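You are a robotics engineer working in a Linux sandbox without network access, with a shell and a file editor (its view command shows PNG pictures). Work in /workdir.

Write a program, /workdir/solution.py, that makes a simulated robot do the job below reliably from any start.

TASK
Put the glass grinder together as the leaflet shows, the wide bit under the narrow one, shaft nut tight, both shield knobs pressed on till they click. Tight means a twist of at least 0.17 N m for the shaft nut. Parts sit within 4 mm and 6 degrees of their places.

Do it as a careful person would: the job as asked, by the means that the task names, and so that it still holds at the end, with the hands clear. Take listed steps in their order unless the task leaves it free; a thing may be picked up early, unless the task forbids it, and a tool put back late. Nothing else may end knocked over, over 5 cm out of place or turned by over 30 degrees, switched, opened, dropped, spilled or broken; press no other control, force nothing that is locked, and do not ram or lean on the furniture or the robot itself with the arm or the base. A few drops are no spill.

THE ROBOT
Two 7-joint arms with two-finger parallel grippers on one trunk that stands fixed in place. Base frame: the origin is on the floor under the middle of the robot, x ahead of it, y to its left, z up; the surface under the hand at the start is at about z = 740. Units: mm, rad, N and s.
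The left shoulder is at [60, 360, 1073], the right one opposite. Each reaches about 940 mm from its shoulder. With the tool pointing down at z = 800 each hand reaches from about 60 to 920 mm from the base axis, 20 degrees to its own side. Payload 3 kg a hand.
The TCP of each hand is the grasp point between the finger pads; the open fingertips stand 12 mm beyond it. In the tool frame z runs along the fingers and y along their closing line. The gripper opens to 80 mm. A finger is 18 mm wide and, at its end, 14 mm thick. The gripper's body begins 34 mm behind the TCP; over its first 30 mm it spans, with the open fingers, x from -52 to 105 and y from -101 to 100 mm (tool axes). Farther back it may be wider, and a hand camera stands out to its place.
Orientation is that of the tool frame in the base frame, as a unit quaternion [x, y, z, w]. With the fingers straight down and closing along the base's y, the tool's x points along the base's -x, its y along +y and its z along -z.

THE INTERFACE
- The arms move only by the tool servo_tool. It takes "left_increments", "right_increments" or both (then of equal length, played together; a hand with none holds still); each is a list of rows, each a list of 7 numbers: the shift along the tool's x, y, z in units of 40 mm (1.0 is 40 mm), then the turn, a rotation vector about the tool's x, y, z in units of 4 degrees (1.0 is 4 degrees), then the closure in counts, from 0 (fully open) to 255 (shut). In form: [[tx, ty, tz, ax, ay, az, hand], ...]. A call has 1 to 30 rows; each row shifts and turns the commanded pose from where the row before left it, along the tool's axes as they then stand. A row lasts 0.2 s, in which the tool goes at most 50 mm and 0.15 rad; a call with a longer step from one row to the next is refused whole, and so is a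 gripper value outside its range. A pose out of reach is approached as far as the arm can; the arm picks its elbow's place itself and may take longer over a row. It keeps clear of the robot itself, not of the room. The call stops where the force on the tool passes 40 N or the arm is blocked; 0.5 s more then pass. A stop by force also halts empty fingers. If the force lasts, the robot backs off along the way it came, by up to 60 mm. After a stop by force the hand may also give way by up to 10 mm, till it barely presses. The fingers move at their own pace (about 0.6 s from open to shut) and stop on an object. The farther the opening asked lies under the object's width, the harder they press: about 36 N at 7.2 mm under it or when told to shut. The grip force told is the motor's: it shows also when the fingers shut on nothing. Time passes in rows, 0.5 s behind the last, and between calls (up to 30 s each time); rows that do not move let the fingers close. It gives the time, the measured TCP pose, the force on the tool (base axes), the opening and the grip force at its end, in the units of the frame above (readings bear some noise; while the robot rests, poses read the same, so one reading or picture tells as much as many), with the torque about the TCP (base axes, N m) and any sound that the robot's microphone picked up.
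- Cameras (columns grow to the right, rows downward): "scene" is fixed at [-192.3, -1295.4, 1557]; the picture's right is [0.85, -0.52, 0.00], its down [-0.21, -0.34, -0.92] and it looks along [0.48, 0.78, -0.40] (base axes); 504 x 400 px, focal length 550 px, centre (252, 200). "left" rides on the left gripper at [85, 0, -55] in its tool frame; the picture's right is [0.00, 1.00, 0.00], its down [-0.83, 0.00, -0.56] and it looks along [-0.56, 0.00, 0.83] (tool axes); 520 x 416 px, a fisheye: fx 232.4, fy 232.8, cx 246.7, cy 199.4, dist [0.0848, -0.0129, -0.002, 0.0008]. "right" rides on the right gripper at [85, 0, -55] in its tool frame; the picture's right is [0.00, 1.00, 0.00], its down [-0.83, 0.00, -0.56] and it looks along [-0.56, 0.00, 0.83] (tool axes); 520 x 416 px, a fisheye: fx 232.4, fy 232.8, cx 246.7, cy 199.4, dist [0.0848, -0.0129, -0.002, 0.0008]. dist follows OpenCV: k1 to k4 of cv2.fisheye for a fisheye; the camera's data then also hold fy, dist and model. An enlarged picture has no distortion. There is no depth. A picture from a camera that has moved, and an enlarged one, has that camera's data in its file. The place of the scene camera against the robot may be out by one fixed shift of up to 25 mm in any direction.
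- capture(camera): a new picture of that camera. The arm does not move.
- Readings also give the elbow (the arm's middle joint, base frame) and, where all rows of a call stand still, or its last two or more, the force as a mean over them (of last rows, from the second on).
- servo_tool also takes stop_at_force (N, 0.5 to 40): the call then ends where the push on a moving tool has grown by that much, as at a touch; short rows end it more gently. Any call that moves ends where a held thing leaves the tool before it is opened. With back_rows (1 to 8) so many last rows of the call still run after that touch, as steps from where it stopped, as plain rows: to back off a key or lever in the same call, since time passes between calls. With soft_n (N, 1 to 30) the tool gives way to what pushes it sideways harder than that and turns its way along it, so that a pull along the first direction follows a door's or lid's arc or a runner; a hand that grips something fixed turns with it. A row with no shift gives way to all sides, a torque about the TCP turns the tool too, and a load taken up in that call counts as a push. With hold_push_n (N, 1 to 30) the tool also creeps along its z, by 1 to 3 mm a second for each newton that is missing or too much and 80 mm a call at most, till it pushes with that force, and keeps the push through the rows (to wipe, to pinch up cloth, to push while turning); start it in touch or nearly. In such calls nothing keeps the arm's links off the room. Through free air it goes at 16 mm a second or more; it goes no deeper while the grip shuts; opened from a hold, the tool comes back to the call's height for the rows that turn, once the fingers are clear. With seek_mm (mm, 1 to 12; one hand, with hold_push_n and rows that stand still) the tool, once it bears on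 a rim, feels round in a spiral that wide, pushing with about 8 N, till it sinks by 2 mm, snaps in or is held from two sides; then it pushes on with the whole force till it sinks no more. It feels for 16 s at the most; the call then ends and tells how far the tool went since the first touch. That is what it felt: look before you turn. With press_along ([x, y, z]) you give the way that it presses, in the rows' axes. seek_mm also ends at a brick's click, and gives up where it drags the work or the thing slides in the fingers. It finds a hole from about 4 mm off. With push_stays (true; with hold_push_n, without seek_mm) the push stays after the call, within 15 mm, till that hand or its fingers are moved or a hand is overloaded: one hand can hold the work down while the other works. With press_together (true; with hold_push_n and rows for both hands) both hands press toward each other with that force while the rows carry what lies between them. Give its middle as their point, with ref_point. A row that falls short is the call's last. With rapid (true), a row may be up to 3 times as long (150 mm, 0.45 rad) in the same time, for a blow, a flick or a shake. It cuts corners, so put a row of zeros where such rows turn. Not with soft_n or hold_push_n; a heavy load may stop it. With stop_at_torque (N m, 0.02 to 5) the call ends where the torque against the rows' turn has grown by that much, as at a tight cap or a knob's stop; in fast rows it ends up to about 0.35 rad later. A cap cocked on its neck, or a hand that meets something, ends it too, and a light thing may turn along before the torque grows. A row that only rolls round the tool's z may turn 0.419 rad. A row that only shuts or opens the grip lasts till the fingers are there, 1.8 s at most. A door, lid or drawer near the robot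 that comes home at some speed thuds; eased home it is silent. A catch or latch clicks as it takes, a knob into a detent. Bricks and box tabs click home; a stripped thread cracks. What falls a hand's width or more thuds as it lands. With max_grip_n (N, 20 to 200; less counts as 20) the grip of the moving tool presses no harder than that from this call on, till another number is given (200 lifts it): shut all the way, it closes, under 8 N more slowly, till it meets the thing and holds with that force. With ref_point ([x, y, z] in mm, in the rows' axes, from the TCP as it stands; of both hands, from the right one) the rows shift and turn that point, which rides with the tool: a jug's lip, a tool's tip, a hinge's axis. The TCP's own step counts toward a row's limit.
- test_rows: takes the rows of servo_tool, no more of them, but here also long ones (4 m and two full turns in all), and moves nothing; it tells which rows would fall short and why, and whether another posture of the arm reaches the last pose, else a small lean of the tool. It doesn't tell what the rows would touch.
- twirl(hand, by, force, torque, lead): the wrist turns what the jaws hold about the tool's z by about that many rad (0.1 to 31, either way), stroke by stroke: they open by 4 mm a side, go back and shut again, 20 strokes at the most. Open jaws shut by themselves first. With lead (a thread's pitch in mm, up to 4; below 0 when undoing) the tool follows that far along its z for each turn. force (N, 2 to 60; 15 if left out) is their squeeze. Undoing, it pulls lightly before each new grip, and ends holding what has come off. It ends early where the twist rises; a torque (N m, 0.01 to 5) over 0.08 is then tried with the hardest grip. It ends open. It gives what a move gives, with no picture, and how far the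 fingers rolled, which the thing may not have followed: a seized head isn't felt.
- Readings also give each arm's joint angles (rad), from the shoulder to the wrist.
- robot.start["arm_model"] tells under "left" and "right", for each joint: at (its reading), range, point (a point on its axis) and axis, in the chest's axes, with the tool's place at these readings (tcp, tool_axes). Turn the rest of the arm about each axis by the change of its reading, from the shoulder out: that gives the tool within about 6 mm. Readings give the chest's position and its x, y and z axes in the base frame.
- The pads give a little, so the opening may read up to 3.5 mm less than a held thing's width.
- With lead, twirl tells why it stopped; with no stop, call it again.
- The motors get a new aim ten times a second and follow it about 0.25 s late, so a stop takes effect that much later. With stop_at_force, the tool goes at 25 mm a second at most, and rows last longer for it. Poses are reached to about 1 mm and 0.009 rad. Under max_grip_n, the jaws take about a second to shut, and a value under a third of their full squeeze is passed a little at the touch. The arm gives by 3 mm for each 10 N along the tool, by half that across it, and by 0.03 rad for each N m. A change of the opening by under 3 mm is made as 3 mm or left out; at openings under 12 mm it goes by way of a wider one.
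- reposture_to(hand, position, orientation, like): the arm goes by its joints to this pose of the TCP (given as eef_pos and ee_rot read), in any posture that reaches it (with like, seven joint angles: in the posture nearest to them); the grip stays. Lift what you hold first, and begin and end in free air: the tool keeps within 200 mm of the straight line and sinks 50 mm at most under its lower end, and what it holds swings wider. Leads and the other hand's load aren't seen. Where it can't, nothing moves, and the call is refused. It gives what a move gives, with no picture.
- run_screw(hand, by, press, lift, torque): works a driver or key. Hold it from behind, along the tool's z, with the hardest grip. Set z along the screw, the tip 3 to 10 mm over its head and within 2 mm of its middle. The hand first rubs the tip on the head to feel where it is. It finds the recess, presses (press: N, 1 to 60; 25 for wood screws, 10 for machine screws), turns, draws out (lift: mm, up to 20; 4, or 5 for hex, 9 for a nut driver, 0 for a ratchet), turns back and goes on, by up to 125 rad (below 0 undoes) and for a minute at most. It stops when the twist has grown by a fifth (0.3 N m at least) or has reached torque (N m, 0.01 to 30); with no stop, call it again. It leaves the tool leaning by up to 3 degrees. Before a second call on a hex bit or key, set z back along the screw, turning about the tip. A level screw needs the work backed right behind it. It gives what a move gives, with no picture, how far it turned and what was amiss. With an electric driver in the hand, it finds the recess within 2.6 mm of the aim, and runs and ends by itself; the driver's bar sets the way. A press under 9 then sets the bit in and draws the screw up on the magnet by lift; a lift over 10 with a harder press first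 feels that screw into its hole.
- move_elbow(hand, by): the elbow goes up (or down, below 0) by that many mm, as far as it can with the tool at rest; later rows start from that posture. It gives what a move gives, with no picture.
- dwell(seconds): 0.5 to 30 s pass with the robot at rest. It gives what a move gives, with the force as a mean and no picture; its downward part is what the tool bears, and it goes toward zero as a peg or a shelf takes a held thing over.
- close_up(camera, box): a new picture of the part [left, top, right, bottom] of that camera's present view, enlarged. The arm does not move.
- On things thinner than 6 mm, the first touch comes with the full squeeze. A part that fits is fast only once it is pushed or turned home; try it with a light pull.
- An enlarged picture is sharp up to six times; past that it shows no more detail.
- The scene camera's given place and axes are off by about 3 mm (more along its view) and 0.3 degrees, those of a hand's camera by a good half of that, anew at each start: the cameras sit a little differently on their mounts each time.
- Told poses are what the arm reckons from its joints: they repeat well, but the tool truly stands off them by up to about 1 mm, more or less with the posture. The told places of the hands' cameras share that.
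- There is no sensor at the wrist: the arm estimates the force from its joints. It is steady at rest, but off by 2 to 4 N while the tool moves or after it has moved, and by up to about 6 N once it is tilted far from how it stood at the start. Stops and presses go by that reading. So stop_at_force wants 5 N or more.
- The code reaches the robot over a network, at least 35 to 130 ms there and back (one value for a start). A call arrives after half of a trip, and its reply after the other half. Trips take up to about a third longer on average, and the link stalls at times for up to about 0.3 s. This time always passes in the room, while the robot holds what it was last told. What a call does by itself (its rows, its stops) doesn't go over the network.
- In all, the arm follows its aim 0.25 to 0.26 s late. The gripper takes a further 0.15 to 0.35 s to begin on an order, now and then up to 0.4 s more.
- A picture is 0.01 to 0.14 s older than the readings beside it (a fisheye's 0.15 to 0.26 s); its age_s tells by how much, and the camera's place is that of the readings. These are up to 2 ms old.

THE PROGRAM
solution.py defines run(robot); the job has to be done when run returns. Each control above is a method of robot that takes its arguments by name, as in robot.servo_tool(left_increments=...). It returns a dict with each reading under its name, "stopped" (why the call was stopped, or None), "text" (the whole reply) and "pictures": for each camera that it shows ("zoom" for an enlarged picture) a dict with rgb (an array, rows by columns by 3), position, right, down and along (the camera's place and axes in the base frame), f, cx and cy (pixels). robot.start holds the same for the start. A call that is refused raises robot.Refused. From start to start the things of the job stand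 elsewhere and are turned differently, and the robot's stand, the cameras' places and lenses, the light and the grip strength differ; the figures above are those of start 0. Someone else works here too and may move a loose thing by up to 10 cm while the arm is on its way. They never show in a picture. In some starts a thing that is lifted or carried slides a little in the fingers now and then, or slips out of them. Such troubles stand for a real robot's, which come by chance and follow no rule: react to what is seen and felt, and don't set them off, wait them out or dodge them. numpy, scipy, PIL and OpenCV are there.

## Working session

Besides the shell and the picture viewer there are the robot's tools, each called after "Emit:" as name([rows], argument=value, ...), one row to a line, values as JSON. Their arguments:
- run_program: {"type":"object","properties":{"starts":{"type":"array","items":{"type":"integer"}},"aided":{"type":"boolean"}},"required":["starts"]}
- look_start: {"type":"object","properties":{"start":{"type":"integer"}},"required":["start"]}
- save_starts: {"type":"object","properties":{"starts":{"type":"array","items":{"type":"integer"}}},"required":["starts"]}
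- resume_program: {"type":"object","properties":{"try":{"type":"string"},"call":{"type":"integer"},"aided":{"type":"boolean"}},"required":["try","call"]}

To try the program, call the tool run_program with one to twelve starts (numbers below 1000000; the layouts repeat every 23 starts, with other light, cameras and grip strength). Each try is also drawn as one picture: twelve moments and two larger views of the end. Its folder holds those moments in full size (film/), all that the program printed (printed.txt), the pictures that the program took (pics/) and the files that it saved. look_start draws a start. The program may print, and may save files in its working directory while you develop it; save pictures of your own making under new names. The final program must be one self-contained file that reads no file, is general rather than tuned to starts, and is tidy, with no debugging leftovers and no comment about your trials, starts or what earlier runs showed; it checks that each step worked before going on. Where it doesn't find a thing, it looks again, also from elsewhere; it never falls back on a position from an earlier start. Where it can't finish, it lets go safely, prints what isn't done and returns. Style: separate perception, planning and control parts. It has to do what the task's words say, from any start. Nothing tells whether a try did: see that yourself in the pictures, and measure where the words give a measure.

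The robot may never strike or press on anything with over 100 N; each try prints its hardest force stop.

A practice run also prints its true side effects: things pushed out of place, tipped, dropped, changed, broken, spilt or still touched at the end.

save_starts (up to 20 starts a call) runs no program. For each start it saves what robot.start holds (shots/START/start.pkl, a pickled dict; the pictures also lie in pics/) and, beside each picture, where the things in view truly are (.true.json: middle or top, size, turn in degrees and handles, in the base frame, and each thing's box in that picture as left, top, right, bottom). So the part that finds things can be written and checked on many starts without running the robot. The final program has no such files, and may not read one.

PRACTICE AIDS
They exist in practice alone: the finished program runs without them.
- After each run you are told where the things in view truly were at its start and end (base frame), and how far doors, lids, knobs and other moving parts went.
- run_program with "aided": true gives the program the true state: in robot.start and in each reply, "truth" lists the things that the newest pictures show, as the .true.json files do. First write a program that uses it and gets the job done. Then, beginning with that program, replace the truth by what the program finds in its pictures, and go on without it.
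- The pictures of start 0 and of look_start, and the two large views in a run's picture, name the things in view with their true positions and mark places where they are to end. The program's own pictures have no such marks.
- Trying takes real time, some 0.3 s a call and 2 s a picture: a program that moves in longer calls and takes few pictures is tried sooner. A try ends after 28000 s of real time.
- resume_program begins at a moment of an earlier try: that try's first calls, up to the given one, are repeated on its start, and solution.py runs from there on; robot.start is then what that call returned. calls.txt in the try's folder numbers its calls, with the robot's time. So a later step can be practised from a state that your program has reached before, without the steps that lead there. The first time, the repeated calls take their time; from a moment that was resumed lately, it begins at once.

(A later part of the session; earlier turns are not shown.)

```bash
cd /workdir; cat src/handle.py src/scout.py
```

```text
from scout import *

# ======================================================================
# CONTROL: picking up, setting down and handing over
# ======================================================================

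TOUCH = 7.0
DRAGGING = 10.0
SLIDING = 28.0
STAND_OFF = 50.0
GIVE = 0.3


class Handler(Scout):
    """Takes parts up and passes them on, and checks each move by sight and by feel."""

    def fetch(self, thing, stance):
        """Picks a thing up and lifts it clear."""
        self.take_hold(thing, stance)
        self.lift(stance.arm)

    def take_hold(self, thing, stance):
        arm, grasp, kind = stance.arm, stance.grasp, thing.kind
        own, out = inverse(thing.pose) @ stance.tool, way_out(stance.tool)
        self.go(arm, withdrawn(arm, stance.tool, out * STAND_OFF))
        arm.set_opening(stance.opening)
        self.confirm(thing, arm.views(carry(thing.pose, kind.shape.corners)))
        tool = thing.pose @ own
        arm.slide(moved(tool, out * 25))
        if arm.feel(tool, TOUCH, 4.0):
            raise Mishap(f"the fingers met something on their way to the {kind.name}")
        arm.aim(tool)
        arm.grip(thing, grasp, inverse(grasp.pose))

    def confirm(self, thing, views):
        """Fits a standing thing's pose anew; it counts as lost if it is not there any more."""
        pose, score = find_near(thing.kind, thing.pose, views, self.scene.bodies(thing), patch(3, 1.2, X, Y))
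        if score < DOUBTFUL or thing.kind.gap(pose, thing.pose)[0] > 4:
            self.forget(thing, may_stand=True)
            raise Mishap(f"the {thing.kind.name} is not where it was")
        thing.pose = pose

    def lift(self, arm):
        """Draws the load out of whatever it stands in."""
        space, (shape, pose) = Space(self.obstacles()), arm.load.body
        rise = next((rise for rise in (22, 35, 50, 65) if space.room(shape, moved(pose, Z * rise), 2.0) > 0), 80)
        if arm.feel(withdrawn(arm, arm.pose, Z * rise), 15.0, 5.0):
            raise Mishap(f"the {arm.load.kind.name} is caught")
        arm.slide(withdrawn(arm, arm.pose, Z * 25))
        self.check_hold(arm)

    def check_hold(self, arm, views=None):
        """Measures how the load sits in the fingers, and whether it is there at all; tells whether it has slid."""
        arm.check_grip()
        thing, kind = arm.load, arm.load.kind
        views = views or arm.views(carry(thing.pose, kind.shape.corners))
        blockers = [*self.scene.bodies(thing), (hand_shape(round(arm.opening)), arm.pose)]
        thing.pose = find_held(kind, arm.hold, arm.pose, min(1.0, (arm.opening + GIVE) / arm.grasp.width), views, blockers)
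        distance, angle = kind.gap(arm.pose @ arm.hold, thing.pose)
        arm.hold = inverse(arm.pose) @ thing.pose
        return distance > 3 or angle > 4

    def side_views(self, arm, points):
        """Pictures of some points by the faces of a hand's load, taken by the other hand if it can get there."""
        other, thing, views = self.other(arm), arm.load, []
        holder = arm_bodies(arm, arm.pose, arm.joints, arm.opening)
        _, tool = find_viewpoint([other], thing.centre, thing.kind.shape.radius, Space([*self.obstacles(), *holder, thing.body]),
                                 holder, edge_on(arm.pose, thing.centre))
        if tool is not None:
            with contextlib.suppress(Mishap):
                self.travel(other, tool)
                views = other.views(points)
            self.park(other)
        return views

    def lower(self, arm, pose):
        """Lets the load down to a pose; tells how far above it the load met something."""
        tool = arm.bearing(pose)
        if arm.pose[2, 3] > tool[2, 3] + 14 and arm.feel(moved(tool, Z * 10), TOUCH, 4.0):
            return arm.pose[2, 3] - tool[2, 3]
        arm.feel(moved(tool, -Z * 1.5), TOUCH, 1.5)
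        return arm.pose[2, 3] - tool[2, 3]

    def let_go(self, arm):
        """Opens the fingers and draws them clear."""
        arm.release()
        out = way_out(arm.pose)
        arm.slide(withdrawn(arm, arm.pose, out * STAND_OFF), 10.0)

    def set_down(self, arm, stance):
        """Puts the load on the table, and looks how it has come to rest; returns it."""
        thing, pose = arm.load, stance.part
        self.go(arm, arm.bearing(moved(pose, Z * 35)))
        self.check_hold(arm)
        arm.aim(arm.bearing(moved(pose, Z * 8)))
        self.lower(arm, pose)
        self.let_go(arm)
        return self.find_again(thing)

    def slide(self, group, handle, way):
        """Takes a group of things by one of them, slides it along the table, and measures it anew."""
        stance = plan_slide(self.arms, group, handle, way, self.obstacles(*group))
        if stance is None:
            raise Mishap(f"no hand can slide the {group[0].kind.name}")
        arm, poses = stance.arm, [thing.pose for thing in group]
        self.take_hold(handle, stance)
        arm.load, start = None, arm.pose
        arm.feel(moved(start, way), SLIDING, 5.0)
        for thing, pose in zip(group, poses):
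            thing.pose = moved(pose, (arm.pose - start)[:3, 3] * (1, 1, 0))
        self.let_go(arm)
        (self.measure_loads if group[0].kind in LOADS else self.measure_housing)(group)

    def drag(self, thing, start, end):
        """Draws a flat thing along the table under the fingertips, and looks where it has got to."""
        arm = start.arm
        self.go(arm, withdrawn(arm, start.tool, Z * STAND_OFF))
        arm.set_opening(start.grasp.opening)
        self.confirm(thing, arm.views(carry(thing.pose, thing.kind.shape.corners)))
        arm.slide(moved(start.tool, Z * 10))
        arm.feel(moved(start.tool, -Z * (HOVER + 5)), TOUCH, 2.0)
        touch, way = arm.pose, end.tool[:3, 3] - start.tool[:3, 3]
        arm.press(DRAGGING, [touch] * 4 + straight(touch, moved(touch, way), 6.0))
        thing.pose = moved(thing.pose, (arm.pose[:3, 3] - touch[:3, 3]) * (1, 1, 0))
        arm.servo(straight(arm.pose, moved(arm.pose, Z * STAND_OFF), 8.0))
        self.find_again(thing)

    def hand_over(self, give, take):
        """Passes the load of one hand to the other."""
        giver, taker, thing, own = give.arm, take.arm, give.arm.load, take.grasp.pose
        corners = thing.kind.shape.corners
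        self.go(giver, give.tool)
        self.check_hold(giver)
        self.travel(taker, thing.pose @ own @ shift(0, 0, -65))
        try:
            taker.set_opening(take.grasp.opening + 6)
            blockers = [*self.scene.bodies(thing), (hand_shape(round(giver.opening)), giver.pose)]
            sliding = 0.02 if thing.kind.is_slim else 1.0
            trust = belief((1.5 * sliding, 1.5, 1.5 * sliding), (0.7, 0.7 * sliding, 0.7), taker.pose[:3, :3])
            pose, _ = refit(thing.kind, thing.pose, taker.views(carry(thing.pose, corners)), blockers, trust)
            taker.slide(pose @ own @ shift(0, 0, -30))
            if taker.feel(pose @ own, TOUCH, 4.0):
                raise Mishap(f"the hands met over the {thing.kind.name}")
            taker.aim(pose @ own)
            taker.grip(thing, take.grasp, inverse(own))
            giver.release()
        finally:
            empty = giver if taker.load else taker
            empty.slide(empty.pose @ shift(0, 0, -65), 10.0)
        self.check_hold(taker)
from control import *

# ======================================================================
# CONTROL: getting about, and looking for things
# ======================================================================

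OVERVIEW_HEIGHT = 1085.0
OVERVIEW_BOX = [115, 5, 379, 269]
# Places and yaws from which the hands see the whole table between them, in the order of a tour.
OVERVIEWS = {"right": [(465, -330, 0), (465, -100, 0), (625, 20, 0), (625, -210, 0), (765, -330, 0), (750, -100, 0),
                       (750, -100, 180), (765, -330, 180), (600, -400, 90)],
             "left": [(465, 380, 0), (465, 130, 0), (625, 250, 0), (640, 520, 50), (720, 520, 10), (765, 380, 0),
                      (750, 130, 0), (750, 130, -180), (765, 380, -180)]}
LOOSE_KINDS = [TRAY, GRID, GRID, SHIELD, FENCE, SEAL, FILLER, SPONGE, WIDE_BIT, NARROW_BIT, NUT, KNOB, KNOB]


class Scout:
    """Moves the hands among the things, and keeps track of where these are."""

    def __init__(self, robot):
        self.link = Link(robot)
        self.arms = [Arm(self.link, "left", 1, self.forget), Arm(self.link, "right", -1, self.forget)]
        self.scene, self.lost, self.ghosts = Scene(), {}, {}

    def other(self, arm):
        return self.arms[arm is self.arms[0]]

    def obstacles(self, *left_out):
        held = [arm.load for arm in self.arms]
        return self.scene.fixtures + self.scene.bodies(*left_out, *held) + list(self.ghosts.values())

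    def travel(self, arm, target, *left_out):
        other = self.other(arm)
        bodies = self.obstacles(*left_out) + arm_bodies(other, other.pose, other.joints, other.opening)
        bodies += [other.load.body] if other.load else []
        path = find_path(arm, target, Space(bodies))
        if path is None:
            raise Mishap(f"the {arm.name} arm finds no way")
        over, down = path
        arm.follow(over)
        if sum(map(len, over)) > 3:
            arm.unwind()
        arm.follow([down])

    def park(self, arm):
        if gap(arm.pose, parking_pose(arm))[0] > 20:
            self.travel(arm, parking_pose(arm))

    def go(self, arm, target, *left_out):
        """Takes a hand to a pose, with the other one out of the way."""
        self.park(self.other(arm))
        self.travel(arm, target, *left_out)

    def overview(self, near=None, within=np.inf, swing=0):
        """Wide pictures of the table, or of its part around a point."""
        views = []
        for arm in self.arms[::-1]:
            for x, y, yaw in OVERVIEWS[arm.name]:
                if near is None or length(near[:2] - (x, y) - 40 * turn(Z, yaw)[:2, 0]) < within:
                    with contextlib.suppress(Mishap):
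                        self.go(arm, tool_pose((x, y, OVERVIEW_HEIGHT), yaw - swing * arm.side))
                        views.append(arm.picture(OVERVIEW_BOX))
        return views

    def look_at(self, centre, radius, count, *left_out, earlier=()):
        """Close pictures of a ball from so many other sides than the earlier eyes, taken by empty hands."""
        views, eyes, stands = [], list(earlier), 0
        arms = [arm for arm in self.arms if not arm.load]
        while stands < count and len(eyes) < len(earlier) + count + 2:
            arm, tool = find_viewpoint(arms, centre, radius, Space(self.obstacles()), self.scene.bodies(*left_out), eyes)
            if arm is None:
                break
            eyes.append(carry(tool, arm.camera.mount[:3, 3]))
            with contextlib.suppress(Mishap):
                self.go(arm, tool)
                views += arm.views(centre + ring(8) * radius)
                stands += 1
        if not views:
            raise Mishap("no hand can get a look there")
        return views

    def examine(self, kind, centre, within):
        """Looks closely for a thing within some distance of a point; returns it, and how well the pictures agree."""
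        radius = 1.15 * kind.shape.radius + within
        views = self.look_at(centre, radius, 2)
        pose, score = find_resting(self.scene, kind, centre, within, views)
        if UNLIKELY < score and (score < SURE or within > 30):
            centre, eyes = carry(pose, kind.shape.centre), [view.eye for view in views]
            views += self.look_at(centre, 1.15 * kind.shape.radius + 10, 1 + (within > 30), earlier=eyes)
            pose, score = find_resting(self.scene, kind, centre, 10, views[-3:])
        return Thing(kind, pose), score

    def find(self, kind, views, floors):
        """A thing that wide pictures hint at and close ones bear out, or None."""
        rise = min(np.ptp(kind.shape.bounds, axis=0)) * (0.2 if kind.bears else 0.5)
        best, best_score = None, LIKELY
        for pose, _ in itertools.islice(find_candidates(self.scene, kind, views, rise, floors, self.lost.get(kind)), 4):
            with contextlib.suppress(Mishap):
                thing, score = self.examine(kind, carry(pose, kind.shape.centre), 10)
                if score > best_score:
                    best, best_score = thing, score
            if best_score > SURE:
                break
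        return best

    def find_fixture(self, kind, views, rise):
        """The pose of one of the large things that the others stand around or in."""
        pose, score = next(find_candidates(self.scene, kind, views, rise), (None, 0.0))
        if score < 0.2:
            raise Mishap(f"the {kind.name} is not to be seen")
        return pose

    def find_holder(self, holder, colour, rise, views):
        """Adds a holder to the scene, and what stands in it; returns them all."""
        pose = levelled(self.find_fixture(loaded(holder, colour), views, rise), TABLE)
        return [self.scene.add(holder, pose)] + [self.scene.add(kind, pose @ shift(*at)) for kind, at in LOADS[holder]]

    def measure_housing(self, members):
        """Fits the housing to close pictures, along with the parts that ride on it; it may have been pushed aside."""
        housing, *riders = members
        for _ in range(3):
            views, blockers = self.look_at(housing.centre, 150, 3, *members), self.scene.bodies(housing)
            pose, _ = max((find_level(HOUSING, housing.pose @ way, 12, 9, views, blockers)
                           for way in ([SAME] if riders else [SAME, ROUND_ABOUT])), key=lambda found: found[1])
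            if refit_group(self.scene, members, views, pose, LEVEL) > DOUBTFUL:
                return
            pose, _ = find_level(HOUSING, housing.pose, 110, 45, views, self.scene.bodies(*members))
            refit_group(self.scene, members, views, pose, LEVEL)
        raise Mishap("the housing is not to be made out")

    def measure_loads(self, members):
        """Fits a holder to close pictures, and then each of the things that stand in it."""
        holder, *loads = members
        views = self.look_at(holder.centre + 30 * Z, 0.8 * holder.kind.shape.radius + 25, 3, *members)
        for thing, (_, at) in zip(loads, LOADS[holder.kind]):
            thing.pose = holder.pose @ shift(*at)
        pose, _ = find_level(loaded(holder.kind, "wood"), holder.pose, 8, 4.5, views, self.scene.bodies(*members))
        refit_group(self.scene, members, views, pose, LEVEL)
        for thing in loads:
            offsets = patch(8, 1.2, thing.pose[:3, 0]) if thing.kind.wobble > 1 else patch(1.2, 1.2, X, Y)
            thing.pose, _ = find_near(thing.kind, thing.pose, views, self.scene.bodies(thing), offsets)

    def forget(self, thing, may_stand=False):
        """Takes a thing that no hand holds off the scene; if it may yet stand where it was, the hands keep clear of there."""
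        if thing in self.scene.things and all(arm.load is not thing for arm in self.arms):
            self.scene.things.remove(thing)
            self.lost[thing.kind] = thing.centre
            if may_stand:
                self.ghosts[thing.kind] = thing.body

    def recall(self, thing):
        """Puts a thing that was missing back on the scene."""
        self.scene.things.append(thing)
        self.lost.pop(thing.kind, None)
        self.ghosts.pop(thing.kind, None)
        return thing

    def sightings(self, kind):
        """Looks for a missing thing where it was last, around there, all over the table, and then from other sides."""
        near = self.lost.get(kind)
        if near is not None:
            near[2] = min(near[2], self.scene.floors(near[None])[0] + kind.shape.radius)
            for within in (22, 110):
                with contextlib.suppress(Mishap):
                    thing, score = self.examine(kind, near, within)
                    yield thing if score > SURE - 0.1 else None
        for within, swing in ((230, 0), (np.inf, 0), (np.inf, 70))[near is None:]:
            views = self.overview(near, within, swing)
            yield views and self.find(kind, views, [thing for thing in self.scene.things if thing.kind.bears])

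    def look_for(self, kind):
        thing = next(filter(None, self.sightings(kind)), None)
        if thing is None:
            raise Mishap(f"the {kind.name} is nowhere to be seen")
        return self.recall(thing)

    def find_again(self, thing):
        """Measures anew a thing that has been let go."""
        self.forget(thing, may_stand=True)
        return self.look_for(thing.kind)

    def survey(self):
        """Finds the cameras' true places on the hands, the table's bounds and the whole kit."""
        for arm in self.arms:
            arm.calibrate()
        scene = self.scene = Scene()
        views = self.overview()
        for arm in self.arms:
            arm.camera.balance([view for view in views if view.camera is arm.camera])
        find_walls(scene, views)
        pose, score = find_leaflet(scene, views)
        if score > 0.2:
            scene.fixtures.append(leaflet_stand(scene.add(LEAFLET, pose)))
        housing = scene.add(HOUSING, self.find_fixture(HOUSING, views, DECK))
        board, rack = (self.find_holder(*holder, views) for holder in ((BOARD, "wood", 14), (RACK, "yellow", 50)))
        self.measure_housing([housing])
        self.measure_loads(board)
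        self.measure_loads(rack)
        for kind in LOOSE_KINDS:
            scene.things += filter(None, [self.find(kind, views, board[:1] if kind.shape.radius < 60 else ())])
        return True
```

```bash
cd /workdir; cat src/control.py src/space.py
```

```text
from plan import *

# ======================================================================
# CONTROL: one arm
# ======================================================================

WIDEST = 80.1
MOST_ROWS = 30
SQUASH = 8.0


class Mishap(Exception):
    """Something did not go as planned; the step is to be tried anew."""


class Link:
    """The robot's interface, its newest readings, and how many clicks it has heard."""

    def __init__(self, robot):
        self.robot, self.readings = robot, dict(robot.start)
        self.is_settled, self.clicks = True, 0

    def call(self, name, **arguments):
        try:
            reply = getattr(self.robot, name)(**arguments)
        except self.robot.Refused as refusal:
            raise Mishap(f"{name} was refused: {refusal}")
        self.readings.update(reply)
        self.is_settled = name in ("dwell", "close_up")
        self.clicks += bool(re.search("heard:.*(click|snap)", reply["text"]))
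        return reply

    def settle(self):
        if not self.is_settled:
            self.call("dwell", seconds=0.5)


def eased(start, leg):
    """The same way from a start pose, begun and ended gently."""
    poses, rows = [start, *leg], np.arange(len(leg) + 2)
    speeds = np.minimum(np.minimum(rows + 1, len(rows) - rows), 3)
    marks = np.cumsum(speeds) / speeds.sum() * len(leg) - 1e-9
    return [between(poses[int(mark)], poses[int(mark) + 1], mark % 1) for mark in marks]


class Arm:
    """An arm with its hand and its camera.

    load is the thing it holds, hold that thing's pose in the tool's frame; on_loss is told when the load is gone.
    """

    def __init__(self, link, name, side, on_loss):
        self.link, self.name, self.side, self.on_loss = link, name, side, on_loss
        self.kinematics = Kinematics(link.readings, name)
        self.camera = Camera(link.readings["pictures"][name])
        self.closure = 0.0
        self.load = self.hold = self.grasp = None

    def reading(self, name):
        return np.array(self.link.readings[f"{self.name}_{name}"], float)

    @property
    def pose(self):
        return frame(Rotation.from_quat(self.reading("ee_rot")).as_matrix(), self.reading("eef_pos"))

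    @property
    def joints(self):
        return self.reading("joint angles")

    @property
    def opening(self):
        return float(self.reading("grip_width"))

    def bearing(self, pose):
        """The hand's pose that gives its load a pose."""
        return pose @ inverse(self.hold)

    def act(self, name, **arguments):
        reply = self.link.call(name, **arguments)
        if self.load:
            self.load.pose = self.pose @ self.hold
            if "left the tool" in str(reply["stopped"]):
                self.link.settle()
                self.check_grip()
                raise Mishap(f"the {self.load.kind.name} has slipped")
        return reply

    def servo(self, poses, **options):
        """One row to each pose."""
        rows, last = [], self.pose
        for pose in poses:
            step, last = inverse(last) @ pose, pose
            rows.append([*map(float, step[:3, 3] / 40), *map(float, np.degrees(rotvec(step[:3, :3])) / 4), self.closure])
        return self.act("servo_tool", **{f"{self.name}_increments": rows}, **options)

    def unwind(self):
        """Brings an elbow that has strayed back over the shoulder; the hand stays where it is."""
        (upright,), (spare,) = self.kinematics.solve([self.pose])
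        strayed, pose = self.joints, self.pose
        count = math.floor(abs(strayed[2]) / 0.3) if spare > 0.1 else 0
        for joints in np.linspace(strayed, upright, count + 1)[1:]:
            with contextlib.suppress(Mishap):
                self.act("reposture_to", hand=self.name, position=pose[:3, 3].tolist(), like=joints.tolist(),
                         orientation=Rotation.from_matrix(pose[:3, :3]).as_quat().tolist())

    def follow(self, legs):
        """Goes along legs of poses through free air."""
        calls, last = [[]], self.pose
        for leg in legs:
            if not leg or len(leg) == 1 and max(gap(last, leg[0])) < 0.05:
                continue
            for part in np.array_split(leg, math.ceil(len(leg) / (MOST_ROWS - 2))):
                poses, last = eased(last, part), part[-1]
                calls += [[]] if len(calls[-1]) + len(poses) > MOST_ROWS else []
                calls[-1] += poses
        for poses in filter(None, calls):
            stopped = self.servo(poses)["stopped"]
            if not stopped and 6 < gap(self.pose, poses[-1])[0] < 30:
                stopped = self.servo(straight(self.pose, poses[-1], 10.0))["stopped"]
            distance, angle = gap(self.pose, poses[-1])
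            if stopped or distance > 12 or angle > 5:
                raise Mishap(f"the {self.name} arm did not get through: {stopped or 'out of reach'}")

    def slide(self, target, step=20.0):
        self.follow([straight(self.pose, target, step)])

    def aim(self, target):
        """Goes to a pose close by, and works off what the joints' friction leaves."""
        self.slide(target, 8.0)
        for _ in range(3):
            self.link.settle()
            distance, angle = gap(self.pose, target)
            if distance < 0.45 and angle < 0.35:
                break
            self.servo([between(self.pose, target, 0.6)])

    def feel(self, target, force, step):
        """Goes straight to a target in rows of step mm unless something resists; tells whether it did."""
        poses = straight(self.pose, target, step, 2.0)
        for first in range(0, len(poses), MOST_ROWS):
            if self.servo(poses[first:first + MOST_ROWS], stop_at_force=force)["stopped"]:
                return True
        return False

    def press(self, force, poses, **options):
        """Pushes straight down with a force while it goes through some poses."""
        self.servo(poses, hold_push_n=force, press_along=(-self.pose[2, :3]).tolist(), **options)

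    def set_opening(self, opening):
        self.closure = float(np.clip(255 * (1 - opening / WIDEST), 0, 255))
        if self.servo([self.pose])["stopped"]:
            self.servo([self.pose])

    def grip(self, thing, grasp, hold):
        """Shuts the fingers on a thing, which then has the given pose in the tool's frame."""
        self.set_opening(max(grasp.width - thing.kind.squeeze, 0))
        self.load, self.grasp, self.hold = thing, grasp, hold
        self.check_grip()

    def check_grip(self):
        """Makes sure by feel that the load is in the fingers; a slack grip on a soft one is tightened first."""
        thing = self.load
        if thing.kind.is_soft and self.reading("finger_force") < 1.0 and self.opening > self.grasp.width - SQUASH + 3.5:
            self.set_opening(self.opening - 3.2)
        if self.reading("finger_force") < 1.0 or not -SQUASH < self.opening - self.grasp.width < 2.0 or self.opening < 0.4:
            self.release()
            self.on_loss(thing)
            raise Mishap(f"the {thing.kind.name} is not in the fingers")

    def release(self):
        self.load = None
        self.set_opening(self.grasp.opening)

    def picture(self, box):
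        self.link.settle()
        picture = self.link.call("close_up", camera=self.name, box=box)["pictures"]["zoom"]
        return View(picture, self.reading("eef_pos"), self.opening, self.camera)

    def calibrate(self):
        """Finds the camera's true place on the tool from pictures of the pads."""
        shifts = []
        for opening in (70, 50, 30):
            self.set_opening(opening)
            shifts.append(camera_shift(self.views(carry(self.pose, pads_shapes(opening)[0].corners))[0]))
        self.camera.mount = moved(self.camera.mount, np.median(shifts, axis=0))
        self.set_opening(60)

    def views(self, points):
        """Enlarged pictures that show some points."""
        self.link.settle()
        return [self.picture(box) for box in self.camera.boxes(self.pose, points)]
from kin import *

# ======================================================================
# PLANNING: free space, paths and viewpoints
# ======================================================================

LINK_RADIUS = 60.0
LINK = Shape(15.0).turned([(0, -50), (LINK_RADIUS, -50), (LINK_RADIUS, 50), (0, 50)], weight=0)
FULL_STRETCH = 712.0
CRUISING = 50.0


def parking_pose(arm):
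    return tool_pose((390, 530 * arm.side, 1100))


def arm_bodies(arm, tool, joints, opening):
    return [(hand_shape(round(opening)), tool)] + [(LINK, shift(*ball)) for ball in arm.kinematics.links(joints)]


class Space:
    """Tells how much room a body or an arm has among obstacles."""

    def __init__(self, bodies):
        self.bodies = list(bodies)
        self.middles, self.halves = np.stack([shape.extent(pose) for shape, pose in self.bodies], 1)

    def above_table(self):
        return Space(itertools.compress(self.bodies, self.middles[:, 2] > TABLE))

    def nearby(self, middle, half, margin):
        """The obstacles that may lie within a margin of an upright box, the nearest first."""
        gaps = (abs(self.middles - middle) - self.halves - half).max(1)
        return [self.bodies[k] for k in np.argsort(gaps)[:(gaps < margin).sum()]]

    def room(self, shape, pose, cap, least=-np.inf):
        """The gap to the nearest obstacle, up to cap; it gives up once that is under least."""
        for body in self.nearby(*shape.extent(pose), cap):
            cap = clearance(shape, pose, *body, cap)
            if cap < least:
                break
        return cap

    def distance(self, points, cap):
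        bodies = self.nearby((points.max(0) + points.min(0)) / 2, np.ptp(points, axis=0) / 2, cap)
        distances = (shape.distance(carry(inverse(pose), points), cap) for shape, pose in bodies)
        return functools.reduce(np.minimum, distances, np.full(len(points), cap))

    def heights(self):
        return height_map(self.bodies)

    def is_under(self, shape, poses):
        """A quick, rough test for many poses of a body: do the obstacles stay below it?"""
        left = np.arange(len(poses))
        for stride in (97, 23, 5):
            points, kept = shape.skin[::stride].T, [left[:0]]
            for batch in np.array_split(left, len(left) * points.size // 300000 + 1):
                x, y, z = (poses[batch, :3, :3] @ points + poses[batch, :3, 3:]).swapaxes(0, 1)
                kept.append(batch[(self.heights.take(map_cells(x, y), mode="clip") < z).all(1)])
            left = np.concatenate(kept)
        return np.isin(np.arange(len(poses)), left)

    def link_room(self, arm, joints):
        return self.distance(arm.kinematics.links(joints), 2 * LINK_RADIUS).min() - LINK_RADIUS


def reach_cost(arm, tools):
    """A first price for poses of the hand by their lean, a low camera and the arm's stretch; infinite out of reach."""
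    lean = np.degrees(np.arccos(np.clip(-tools[..., 2, 2], -1, 1)))
    stretch = arm.kinematics.stretch(tools)
    cost = (lean / 45) ** 2 + 2.5 * np.minimum(tools[..., 2, 0], 0) ** 2 + np.maximum(0, (stretch - FULL_STRETCH + 50) / 50) ** 2
    return np.where((stretch < FULL_STRETCH) & (lean < 100), cost, np.inf)


def joint_cost(spare):
    return np.where(spare > 0.12, 2 * np.maximum(0, 1 - spare / 0.6) ** 2, np.inf)


def withdrawn(arm, pose, offset):
    """A pose of the hand shifted, and drawn toward the shoulder where that would take it out of reach."""
    most = max(FULL_STRETCH - 12, arm.kinematics.stretch(pose))
    inward = unit((arm.kinematics.shoulder - pose[:3, 3]) * (1, 1, 0))
    pose = moved(pose, offset)
    return moved(pose, inward * max(0.0, 1.1 * (arm.kinematics.stretch(pose) - most)))


def climb(arm, pose, height):
    """Poses from a given one up to a height."""
    rise = max(height - pose[2, 3], 0.5)
    return [withdrawn(arm, pose, Z * part) for part in np.linspace(0, rise, math.ceil((rise - 1) / 20) + 1)]


def find_path(arm, target, space):
    """A way for a hand and its load: the legs of poses up and across, and the one down to the target; or None."""
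    start = arm.pose
    shapes = [(hand_shape(round(arm.opening)), SAME)] + ([(arm.load.kind.shape, arm.hold)] if arm.load else [])
    corners = np.vstack([carry(own, shape.corners) for shape, own in shapes])

    def is_free(poses, margin, at_ends=np.inf):
        for pose in poses[len(poses) // 2::-1] + poses[len(poses) // 2 + 1:]:
            least = min(margin, at_ends + min(length((pose - end)[:2, 3]) for end in (start, target)) / 6)
            if any(space.room(shape, pose @ own, least, least) < least for shape, own in shapes):
                return False
        return True

    def is_high(poses):
        return all(carry(pose, corners)[:, 2].min() > TABLE + CRUISING for pose in poses)

    def is_in_reach(poses):
        postures, spare = arm.kinematics.track(arm.joints, poses)
        return spare > 0.03 and all(space.link_room(arm, joints) > 0 for joints in postures[1::2])

    if arm.kinematics.solve([target])[1][0] < 0:
        return None
    is_short = gap(start, target)[0] < 40 and gap(start, target)[1] < 15
    lowest = min(start[2, 3], target[2, 3])
    middle = np.array([520.0, 250.0 * arm.side, 1050.0])
    detours = [[]] + [[tool_pose(middle, yaw * arm.side)] for yaw in (-60, -130, 10)]
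    for at_ends, detour, rise in [*itertools.product([22], detours, (0, 25, 55, 90, 130, 180, 240, 310)),
                                  *itertools.product([4], detours, (180, 130, 90, 240, 55, 25, 0))]:
        up, down = climb(arm, start, lowest + rise), climb(arm, target, lowest + rise)[::-1]
        stops, up, down = [up[-1], *detour, down[0]], up[1:], down[1:]
        for long_ways in itertools.product((False, True), repeat=len(stops) - 1):
            across = [sweep(a, b, long_way) for a, b, long_way in zip(stops, stops[1:], long_ways)]
            way = sum(across, [])
            if ((is_free(way, 2) if is_short else is_high(way) and is_free(stops[:1] + way, 22, at_ends))
                    and is_free(up[1:] + down[:-1], 0) and is_in_reach(up[1::2] + way + down[::-2][::-1])):
                return [up, *across], down
    return None


def edge_on(pose, centre):
    """Eyes round a point that lie in the plane of a pose's x and z."""
    return list(centre + 200 * ring(8)[:, :2] @ pose[:3, [0, 2]].T)


def find_viewpoint(arms, centre, radius, space, blockers, earlier):
    """An arm and a pose from which its camera sees a ball well, and from another side than the earlier eyes."""
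    probes = centre + np.vstack([ring(6) * radius * 0.5, Z * 0])
    options = []
    for arm in arms:
        for farther, lean, yaw in itertools.product((1.0, 1.4, 2.0), (-22, 0, 18), range(0, 360, 20)):
            tool = tool_pose((0, 0, 0), yaw, lean)
            camera = tool @ arm.camera.mount
            eye = centre - camera[:3, 2] * (165 + 1.1 * radius) * farther
            tool = moved(tool, eye - camera[:3, 3])
            alike = sum(max(0.0, 1 - angle_between(eye - centre, other - centre) / 55) ** 2 for other in earlier)
            distance, angle = gap(arm.pose, tool)
            cost = reach_cost(arm, tool) + 1.5 * (farther - 1) + 8 * alike + distance / 700 + angle / 300
            options.append((float(cost), arm, tool, eye))
    best = (np.inf, None, None)
    for cost, arm, tool, eye in sorted(options, key=lambda option: option[0]):
        if cost >= best[0]:
            break
        hidden = np.zeros(len(probes), bool)
        for shape, pose in blockers:
            hidden |= shape.hides(carry(inverse(pose), probes), carry(inverse(pose), eye))
        cost += 8 * hidden.mean()
        if cost >= best[0] or space.room(hand_shape(round(arm.opening)), tool, 28, 27) < 27:
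            continue
        (joints,), (spare,) = arm.kinematics.solve([tool])
        cost += joint_cost(spare)
        if cost < best[0] and space.link_room(arm, joints) > 15:
            best = (cost, arm, tool)
    return best[1:]
```

```bash
cd /workdir; cat src/survey.py
```

```text
from vision import *

# ======================================================================
# PERCEPTION: what stands where on the table
# ======================================================================

SURE, LIKELY, DOUBTFUL, UNLIKELY = 0.6, 0.42, 0.3, 0.25
MAP_CORNER, MAP_CELL, MAP_SIZE = np.array([200.0, -700.0]), 2.0, (520, 880)


def map_cells(x, y):
    """Where in the height map some places are."""
    row, column = (np.floor((values - low) / MAP_CELL).astype(np.int32) for values, low in zip((x, y), MAP_CORNER))
    return row * MAP_SIZE[1] + column


@functools.lru_cache(60)
def relief(shape, *numbers):
    """The window of the height map that a body covers, and its heights there; the numbers are its pose."""
    pose = np.reshape(numbers, (4, 4))
    middle, half = shape.extent(pose)[:, :2]
    window = tuple(map(slice, *(np.clip((middle + side * half - MAP_CORNER) // MAP_CELL + (side > 0), 0, MAP_SIZE).astype(int)
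                                for side in SIDES)))
    cells = (np.moveaxis(np.mgrid[window], 0, -1) + 0.5) * MAP_CELL + MAP_CORNER
    return window, np.array([shape.tops(pose, np.pad(row, ((0, 0), (0, 1)))) for row in cells], np.float32).reshape(cells.shape[:2])


def height_map(bodies):
    heights = np.zeros(MAP_SIZE, np.float32)
    for shape, pose in bodies:
        window, tops = relief(shape, *pose.ravel())
        heights[window] = np.maximum(heights[window], tops)
    return heights


class Scene:
    """The things found so far, the fixed obstacles, and the part of the table top that things may stand on."""

    def __init__(self):
        self.things, self.fixtures = [], []
        self.low, self.high = np.array([240.0, -560.0]), np.array([1200.0, 1000.0])

    def add(self, kind, pose):
        self.things.append(Thing(kind, pose))
        return self.things[-1]

    def of_kind(self, kind):
        return [thing for thing in self.things if thing.kind is kind]

    def bodies(self, *left_out):
        return [thing.body for thing in self.things if thing not in left_out]

    def floors(self, points, *left_out):
        """The height of the top on which something would lie at each point."""
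        heights = np.full(len(points), TABLE)
        for thing in self.things:
            if thing.kind.bears and thing not in left_out:
                low, high = thing.kind.shape.boxes[0]
                x, y = (points[:, :2] - thing.pose[:2, 3]).dot(thing.pose[:2, :2]).T
                over = (x > low[0]) & (x < high[0]) & (y > low[1]) & (y < high[1])
                heights[over] = np.maximum(heights[over], carry(thing.pose, (0, 0, high[2]))[2])
        return heights

    def cells(self, step):
        ticks = [np.arange(low, high, step) for low, high in zip(self.low, self.high)]
        return np.stack([*np.meshgrid(*ticks, indexing="ij"), np.full([len(t) for t in ticks], TABLE)], -1)

    def pieces(self, floors):
        """The corners of the convex pieces of all things, but for the bases of some that serve as floors."""
        return [carry(thing.pose, thing.kind.shape.pieces[thing in floors:]) for thing in self.things]


def best_of(findings):
    """Of some poses, each with its agreement, the one that agrees best."""
    return max(findings, key=lambda found: found[1])


def votes(points, colour, views, pieces):
    """For each of a sheet of points: the share of the pictures with a free sight of it that show the colour there."""
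    coloured, seen = np.zeros((2, *points.shape[:2]), np.float32)
    points = points.astype(np.float32)
    for view in views:
        free = view.uncovered(pieces)
        x, y, depth = cv2.split(cv2.transform(points, inverse(view.pose)[:3]))
        zoom = np.float32(view.focal) / np.maximum(depth, 1)
        columns, rows = x * zoom + np.float32(view.middle[0]), y * zoom + np.float32(view.middle[1])
        coloured += cv2.remap(view.mask(colour) * free, columns, rows, cv2.INTER_LINEAR)
        seen += cv2.remap(free, columns, rows, cv2.INTER_LINEAR)
    return coloured / (seen + 0.5)


def find_walls(scene, views):
    """Bounds the table by where its colour ends, and stands walls at its far and left edges."""
    cells = scene.cells(8.0)
    top = votes(cells, "table", views, []) > 0.4
    for axis in (0, 1):
        ticks = np.moveaxis(cells[..., axis], axis, 0)[:, 0][top.sum(1 - axis) >= 12]
        scene.high[axis] = ticks.max()
    stand_walls(scene)


def stand_walls(scene):
    far, left = scene.high
    for xs, ys, zs in (((far, far + 200), (-1500, left + 200), (0, 2500)), ((-500, far), (left, left + 200), (0, 2500)),
                       ((240, far), (-1500, left), (TABLE - 200, TABLE))):
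        scene.fixtures.append((Shape(400).box(xs, ys, zs, weight=0), SAME))


def find_leaflet(scene, views):
    """The pose of the leaflet, which stands facing the robot, and how well the pictures agree."""
    found = [(None, 0.0)]
    for spot in likely_spots(scene, LEAFLET, views, 130, ())[:3]:
        near = [view for view in views if view.shows(view.project(spot + ring(12) * 170)).any()]
        poses = [LEAFLET.resting(turn(Z, yaw) @ LEAFLET.lies[0], *spot[:2], TABLE + 4.5) for yaw in range(-12, 13, 2)]
        found.append(search(LEAFLET, poses, patch(130, 6, X, Y), near, [], 6, belief((15, 15, 2), (0.1, 0.5, 5)), 4))
    return best_of(found)


def leaflet_stand(leaflet):
    """A body that fills the room under the leaflet."""
    stand = Shape(20)
    for height in range(50, 251, 50):
        stand.box((0.58 * height + 6, 200), (-170, 170), (0, height), weight=0)
    return stand, flat_pose(*leaflet.pose[:2, 3], TABLE, heading(leaflet.pose[:3, 1]) - 90)


def likely_spots(scene, kind, views, rise, floors):
    """Where the colour of a thing gathers in about its size, rise above the table or a floor; the likeliest first."""
    size = min(kind.shape.radius / 3, np.sort(np.ptp(kind.shape.bounds, axis=0))[1] / 2)
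    step = min(10.0, max(3.5, size / 3))
    cells = scene.cells(step)
    others = [thing for thing in scene.things if thing not in floors]
    cells[..., 2] = scene.floors(cells.reshape(-1, 3), *others).reshape(cells.shape[:2]) + rise
    shares = votes(cells, kind.colour, views, scene.pieces(floors))
    blobs = cv2.GaussianBlur(shares, (0, 0), size / step) - 0.7 * cv2.GaussianBlur(shares, (0, 0), 3 * size / step)
    reach = 2 * round(2 * size / step) + 1
    peaks = (blobs == cv2.dilate(blobs, np.ones((reach, reach)))) & (blobs > max(0.015, 0.15 * blobs.max()))
    return cells[peaks][np.argsort(-blobs[peaks])]


def best_views(views, spot, radius, blockers, count):
    """The pictures that show most of a ball, and largest."""
    probes = spot + ring(8) * radius * 0.7
    views = sorted((view for view in views if view.shows(view.project(spot))), key=lambda view: -view.scale(spot))[:8]
    merits = [view.unhidden(probes, view.in_the_way(blockers, spot, radius)).mean() ** 2 * view.scale(spot) for view in views]
    return [views[k] for k in np.argsort(merits)[::-1][:count] if merits[k] > 0.2 * max(merits)]


@functools.lru_cache(None)
def lying_turns(kind, step):
    """The ways in which a thing can rest on a level top, each at yaws so close that its rim moves by about two steps."""
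    count = 4 * math.ceil(2 * math.pi * kind.shape.radius / (2 * step) / 4)
    yaws = [turn(Z, 360 * k / count) for k in range(count)]
    return [(lie, yaws[:next((k for k in range(1, count) if kind.gap(yaws[k] @ lie, lie)[1] < 1.0), count)]) for lie in kind.lies]


def find_lying(scene, kind, spot, within, views, tilt=0.4):
    """The pose in which a thing best rests flat near a spot, and how well the pictures agree with it."""
    step = round(max(1.2 + kind.shape.radius / 35, within / 8), 1)
    floors = [TABLE]
    if kind.shape.radius < 80:
        floors = np.unique(scene.floors(spot + patch(within, within / 2, X, Y)).round())
    poses = [kind.resting(yaw @ lie, *spot[:2], floor) for lie, yaws in lying_turns(kind, step) for yaw in yaws for floor in floors]
    tilt = max(tilt, kind.wobble)
    return search(kind, poses, patch(within, step, X, Y), views, scene.bodies(), step, belief((15, 15, 1.2), (tilt, tilt, 20)), 3)


def soles(shape, lie, step):
    """A few points of a lying body's underside, from its middle; they are drawn in, so that it may graze its neighbours."""
    points = carry(lie, shape.skin - shape.centre)
    points[:, :2] -= np.clip(points[:, :2], -step, step)
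    points = points[np.argsort(points[:, 2])]
    return points[np.unique(np.round(points[:, :2] / (2 * step)), axis=0, return_index=True)[1]]


def resting_poses(scene, kind, spot, within, step):
    """The turns in which a thing can rest on what stands near a spot, flat or aslant; each with the offsets at which it does."""
    heights, offsets = np.maximum(height_map(scene.fixtures + scene.bodies()), TABLE), patch(within, step, X, Y)
    cells = map_cells(*(spot + offsets).T[:2])[:, None, None] - map_cells(*spot[:2])
    for lie, yaws in lying_turns(kind, step):
        points = soles(kind.shape, lie, step)
        swings = np.minimum(np.degrees(2 * step / (abs(points[:, :2]).max(0) + step)), 22.0)
        angles = np.array([pair for pair in itertools.product(*(swing * np.arange(-8, 9) for swing in swings)) if length(pair) < 46])
        tilts = np.array([turn(Y, pitch) @ turn(X, roll) for pitch, roll in angles])
        for yaw in yaws:
            x, y, z = np.moveaxis((yaw @ tilts)[:, :3, :3] @ points.T, 1, 0).astype(np.float32)
            rises = (heights.take(cells + map_cells(x + spot[0], y + spot[1]), mode="clip") - z).max(2)
            lowest = (rises + 0.05 * abs(angles).sum(1)).argmin(1)
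            for k in np.unique(lowest):
                yield (shift(*spot) @ yaw @ tilts[k] @ lie @ shift(*-kind.shape.centre),
                       offsets[lowest == k] + np.outer(rises[lowest == k, k] - spot[2], Z))


def find_fallen(scene, kind, spot, within, views):
    """Like find_lying, for a thing that may lie on others or lean on them."""
    step = round(1.6 + kind.shape.radius / 35 + within / 150, 1)
    spot = np.array([*spot[:2], scene.floors(spot[None])[0] + 10])
    poses, offsets = zip(*((pose, own[own[:, 2] < 150]) for pose, own in resting_poses(scene, kind, spot, within, step)
                           if own[:, 2].min() < 150))
    return search(kind, poses, list(offsets), views, scene.bodies(), step, FREE, 8)


def find_tumbled(scene, kind, guess, views):
    """Like find_fallen, close to a first guess, whatever the thing may lean on."""
    step = round(2 + kind.shape.radius / 25, 1)
    swing = min(20.0, math.degrees(2 * step / kind.shape.radius))
    longest = np.argmax(np.ptp(kind.shape.bounds, axis=0))
    lies = sorted((yaw @ lie for lie, yaws in lying_turns(kind, 1.3 * step) for yaw in yaws),
                  key=lambda lie: -abs(lie[:3, longest] @ guess[:3, longest]))
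    tilts = [SAME] + [turn(axis, swing * k) for k in (1, 2) for axis in ring(5 * k)]
    centre = carry(guess, kind.shape.centre)
    poses = [shift(*centre) @ tilt @ lie @ shift(*-kind.shape.centre) for lie in lies[:16] for tilt in tilts]
    return search(kind, poses, patch(4 * step, step, X, Y, Z), views, scene.bodies(), step, FREE, 6)


def sunk(scene, kind, pose):
    """How deep a thing would be in the table or in another thing."""
    centre = carry(pose, kind.shape.centre)
    return max(TABLE - carry(pose, kind.shape.corners)[:, 2].min(),
               *(99 if length(centre - thing.centre) < 10 else -clearance(kind.shape, pose, *thing.body, 1.0) for thing in scene.things))


def plausible(scene, kind, pose, score):
    """A pose with its agreement, which is less if the thing would be sunk into something there."""
    return pose, score * ramp(-sunk(scene, kind, pose), -3.5, 3.0)


def find_alike(scene, kind, guess, views):
    """The best of the poses near a guess in which a thing fills about the same room, and how well the pictures agree."""
    size, step, turns = np.ptp(kind.shape.bounds, axis=0), 1.2 + kind.shape.radius / 80, []
    for rotation in Rotation.create_group("O").as_matrix():
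        pose = guess @ kind.about_centre(frame(rotation, 0))
        if abs(abs(rotation) @ size - size).max() < 13 and all(kind.gap(pose, other)[1] > 1 for other in turns):
            turns.append(pose)
    swing = min(12.0, math.degrees(2 * step / kind.shape.radius))
    tilts = [kind.about_centre(turn(axis, swing)) for axis in (0 * X, X, Y, Z, -X, -Y, -Z)]
    found = (search(kind, [pose @ tilt for tilt in tilts], patch(5 * step, step, X, Y, Z), views, scene.bodies(), step, FREE, 2)
             for pose in turns)
    return best_of(plausible(scene, kind, *each) for each in found)


def find_resting(scene, kind, spot, within, views):
    """The pose in which a thing rests near a spot, flat if that fits as well; and how well the pictures agree."""
    flat = plausible(scene, kind, *find_lying(scene, kind, spot, within, views))
    if flat[1] > SURE:
        return flat
    found = [flat, plausible(scene, kind, *find_fallen(scene, kind, spot, within + 0.25 * kind.shape.radius, views))]
    for guess, _ in found[::-1]:
        if best_of(found)[1] < SURE + 0.1:
            found.append(plausible(scene, kind, *find_tumbled(scene, kind, guess, views)))
    best = best_of([*found, find_alike(scene, kind, best_of(found)[0], views)])
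    return best if best[1] > flat[1] + 0.05 else flat


def refit(kind, pose, views, blockers, trust):
    """A pose fitted anew from close by, and how well the pictures agree with it."""
    pose = fit(kind.shape, pose, views, blockers, trust, (2.5, 2.0, 1.5, 1.0, 0.8, 0.7))
    return pose, agreement(kind, pose, views, blockers)


def leaning(kind, pose):
    """A standing thing at each lean that its slot allows, the least first."""
    return [pose @ turn(X, lean) for lean in sorted(range(-int(kind.wobble), int(kind.wobble) + 1), key=abs)]


def find_near(kind, pose, views, blockers, offsets):
    """The pose of a standing thing, or else a much better one at one of some offsets; and how well the pictures agree."""
    trust = belief((2, 2, 0.7), (kind.wobble, 0.4, 3) if kind.wobble > 1 else (0.4, 0.4, 3),
                   pose[:3, :3] if kind.wobble > 1 else np.eye(3), pose[:3, 3] - carry(pose, kind.shape.centre))
    kept = refit(kind, pose, views, blockers, trust)
    other = search(kind, leaning(kind, pose), offsets, views, blockers, 1.2, trust, 3)
    return other if other[1] > kept[1] + 0.05 else kept


def find_level(kind, guess, reach, swing, views, blockers):
    """The pose of a thing that stands on the table within some mm and degrees of a guess, and how well the pictures agree."""
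    step = max(1.5, reach / 22)
    guesses = [levelled(guess, TABLE) @ turn(Z, yaw) for yaw in sorted(np.arange(-swing, swing + 1, step / 1.5 + 0.5), key=abs)]
    return search(kind, guesses, patch(reach, step, X, Y), views, blockers, step, LEVEL, 3)


def fit_group(scene, members, views, start, trust):
    """The pose of a thing, fitted to pictures along with those of its riders that sit firmly."""
    base, *riders = firm = [thing for thing in members if thing.kind.wobble < 1]
    return fit(base.kind.shape, start, views, scene.bodies(*firm), trust, (3, 2.5, 2, 1.5, 1, 0.8, 0.7),
               [(thing.kind.shape, inverse(base.pose) @ thing.pose) for thing in riders])


def refit_group(scene, members, views, start, trust):
    """Moves a thing and its riders to where pictures show them; tells how well these agree."""
    change = fit_group(scene, members, views, start, trust) @ inverse(members[0].pose)
    for thing in members:
        thing.pose = change @ thing.pose
    return max(agreement(thing.kind, thing.pose, views, scene.bodies(thing), 0.15)
               for thing in members if thing.kind.bears)


def align(scene, members, views):
    """Shifts pictures till they show a thing and its riders where these are thought to be, as the arms err by a little."""
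    home = members[0].pose
    for view in views:
        seen = fit_group(scene, members, [view], home, belief((0.5, 0.5, 0.5), (0.005, 0.005, 0.005)))
        view.tool = moved(view.tool, (home - seen)[:3, 3])
    return views


def find_held(kind, hold, tool, squash, views, blockers):
    """The pose of a part between the pads, where it may have slid or swung; squash is the share left of its width.

    Pictures from the other hand tell nothing finer across the pads, and edge-on ones nothing along them.
    """
    kind = replace(kind, shape=kind.shape.squashed(hold[1, :3], squash)) if kind.is_soft else kind
    axes, pivot = tool[:3, :3], -tool[:3, :3] @ carry(hold, kind.shape.centre)
    is_own = gap(views[0].tool, tool)[0] < 10
    if is_own and kind.is_slim or sum(Tracing(kind.shape, tool @ hold, view, blockers).share for view in views) < 0.25:
        return refit(kind, tool @ hold, views, blockers, belief((0.02, 0.4, 0.02), (1.0, 0.01, 1.0), axes, pivot))[0]
    across, tilt = (0.4, 1.0) if is_own else (0.02, 0.01)
    kept = refit(kind, tool @ hold, views, blockers, belief((1.0, across, 0.6), (tilt, 1.5, tilt), axes, pivot))
    swing = min(8.0, math.degrees(3 / kind.shape.radius))
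    guesses = [tool @ turn(Y, swing * k) @ hold for k in sorted(range(-6, 7), key=abs)]
    slid = search(kind, guesses, patch(10, 1.2, axes[:, 0], axes[:, 2]), views, blockers, 1.2,
                  belief((5, across, 5), (1.5 * tilt, 10, 1.5 * tilt), axes, pivot), 3)
    return (slid if slid[1] > kept[1] + 0.08 else kept)[0]


def find_seated(step, seat, views, blockers):
    """The pose of a part in its seat or on the way into it, and how well the pictures agree."""
    kind, in_slot = step.kind, step.kind.wobble > 1
    trust = belief((2 if in_slot else 1, 0.5, 0.5), (kind.wobble, 0.4, 0.4), seat[:3, :3], -seat[:3, :3] @ kind.shape.centre)
    along, heights = patch(10 * in_slot, 1.2, seat[:3, 0]), np.arange(3, step.entry + 2, 1.0)[:, None, None] * Z
    home = search(kind, leaning(kind, seat), along, views, blockers, 1.2, trust, 3)
    trust = belief((1, 1, 0.7), (max(kind.wobble, 2), 2, 1), seat[:3, :3])
    proud = search(kind, leaning(kind, seat), (heights + along).reshape(-1, 3), views, blockers, 1.2, trust, 3)
    return proud if proud[1] > home[1] + 0.08 else home


def find_candidates(scene, kind, views, rise, floors=(), near=None):
    """Poses in which wide pictures may show a thing, with their agreement; the likeliest first.

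    A thing without a colour of its own is looked for tile by tile, outward from a point.
    """
    doubtful, tiles = [], scene.cells(120.0).reshape(-1, 3) + (40, 40, rise)
    spots = (likely_spots(scene, kind, views, rise, floors)[:8 if kind.shape.radius < 30 else 6] if kind.coloured
             else sorted(tiles, key=lambda tile: length(tile - near))[:3 * len(views)])
    for spot in spots:
        close = best_views(views, spot, kind.shape.radius, scene.bodies(), 3)
        if close:
            found = (find_lying(scene, kind, spot, 6 + 0.4 * kind.shape.radius, close, 2.0) if kind.coloured
                     else find_alike(scene, kind, find_fallen(scene, kind, spot, 85, close)[0], close))
            if sunk(scene, kind, found[0]) > 7 + 0.1 * kind.shape.radius * (near is not None):
                continue
            if found[1] > LIKELY:
                yield found
            else:
                doubtful.append(found)
    yield from sorted(doubtful, key=lambda found: -found[1])
```

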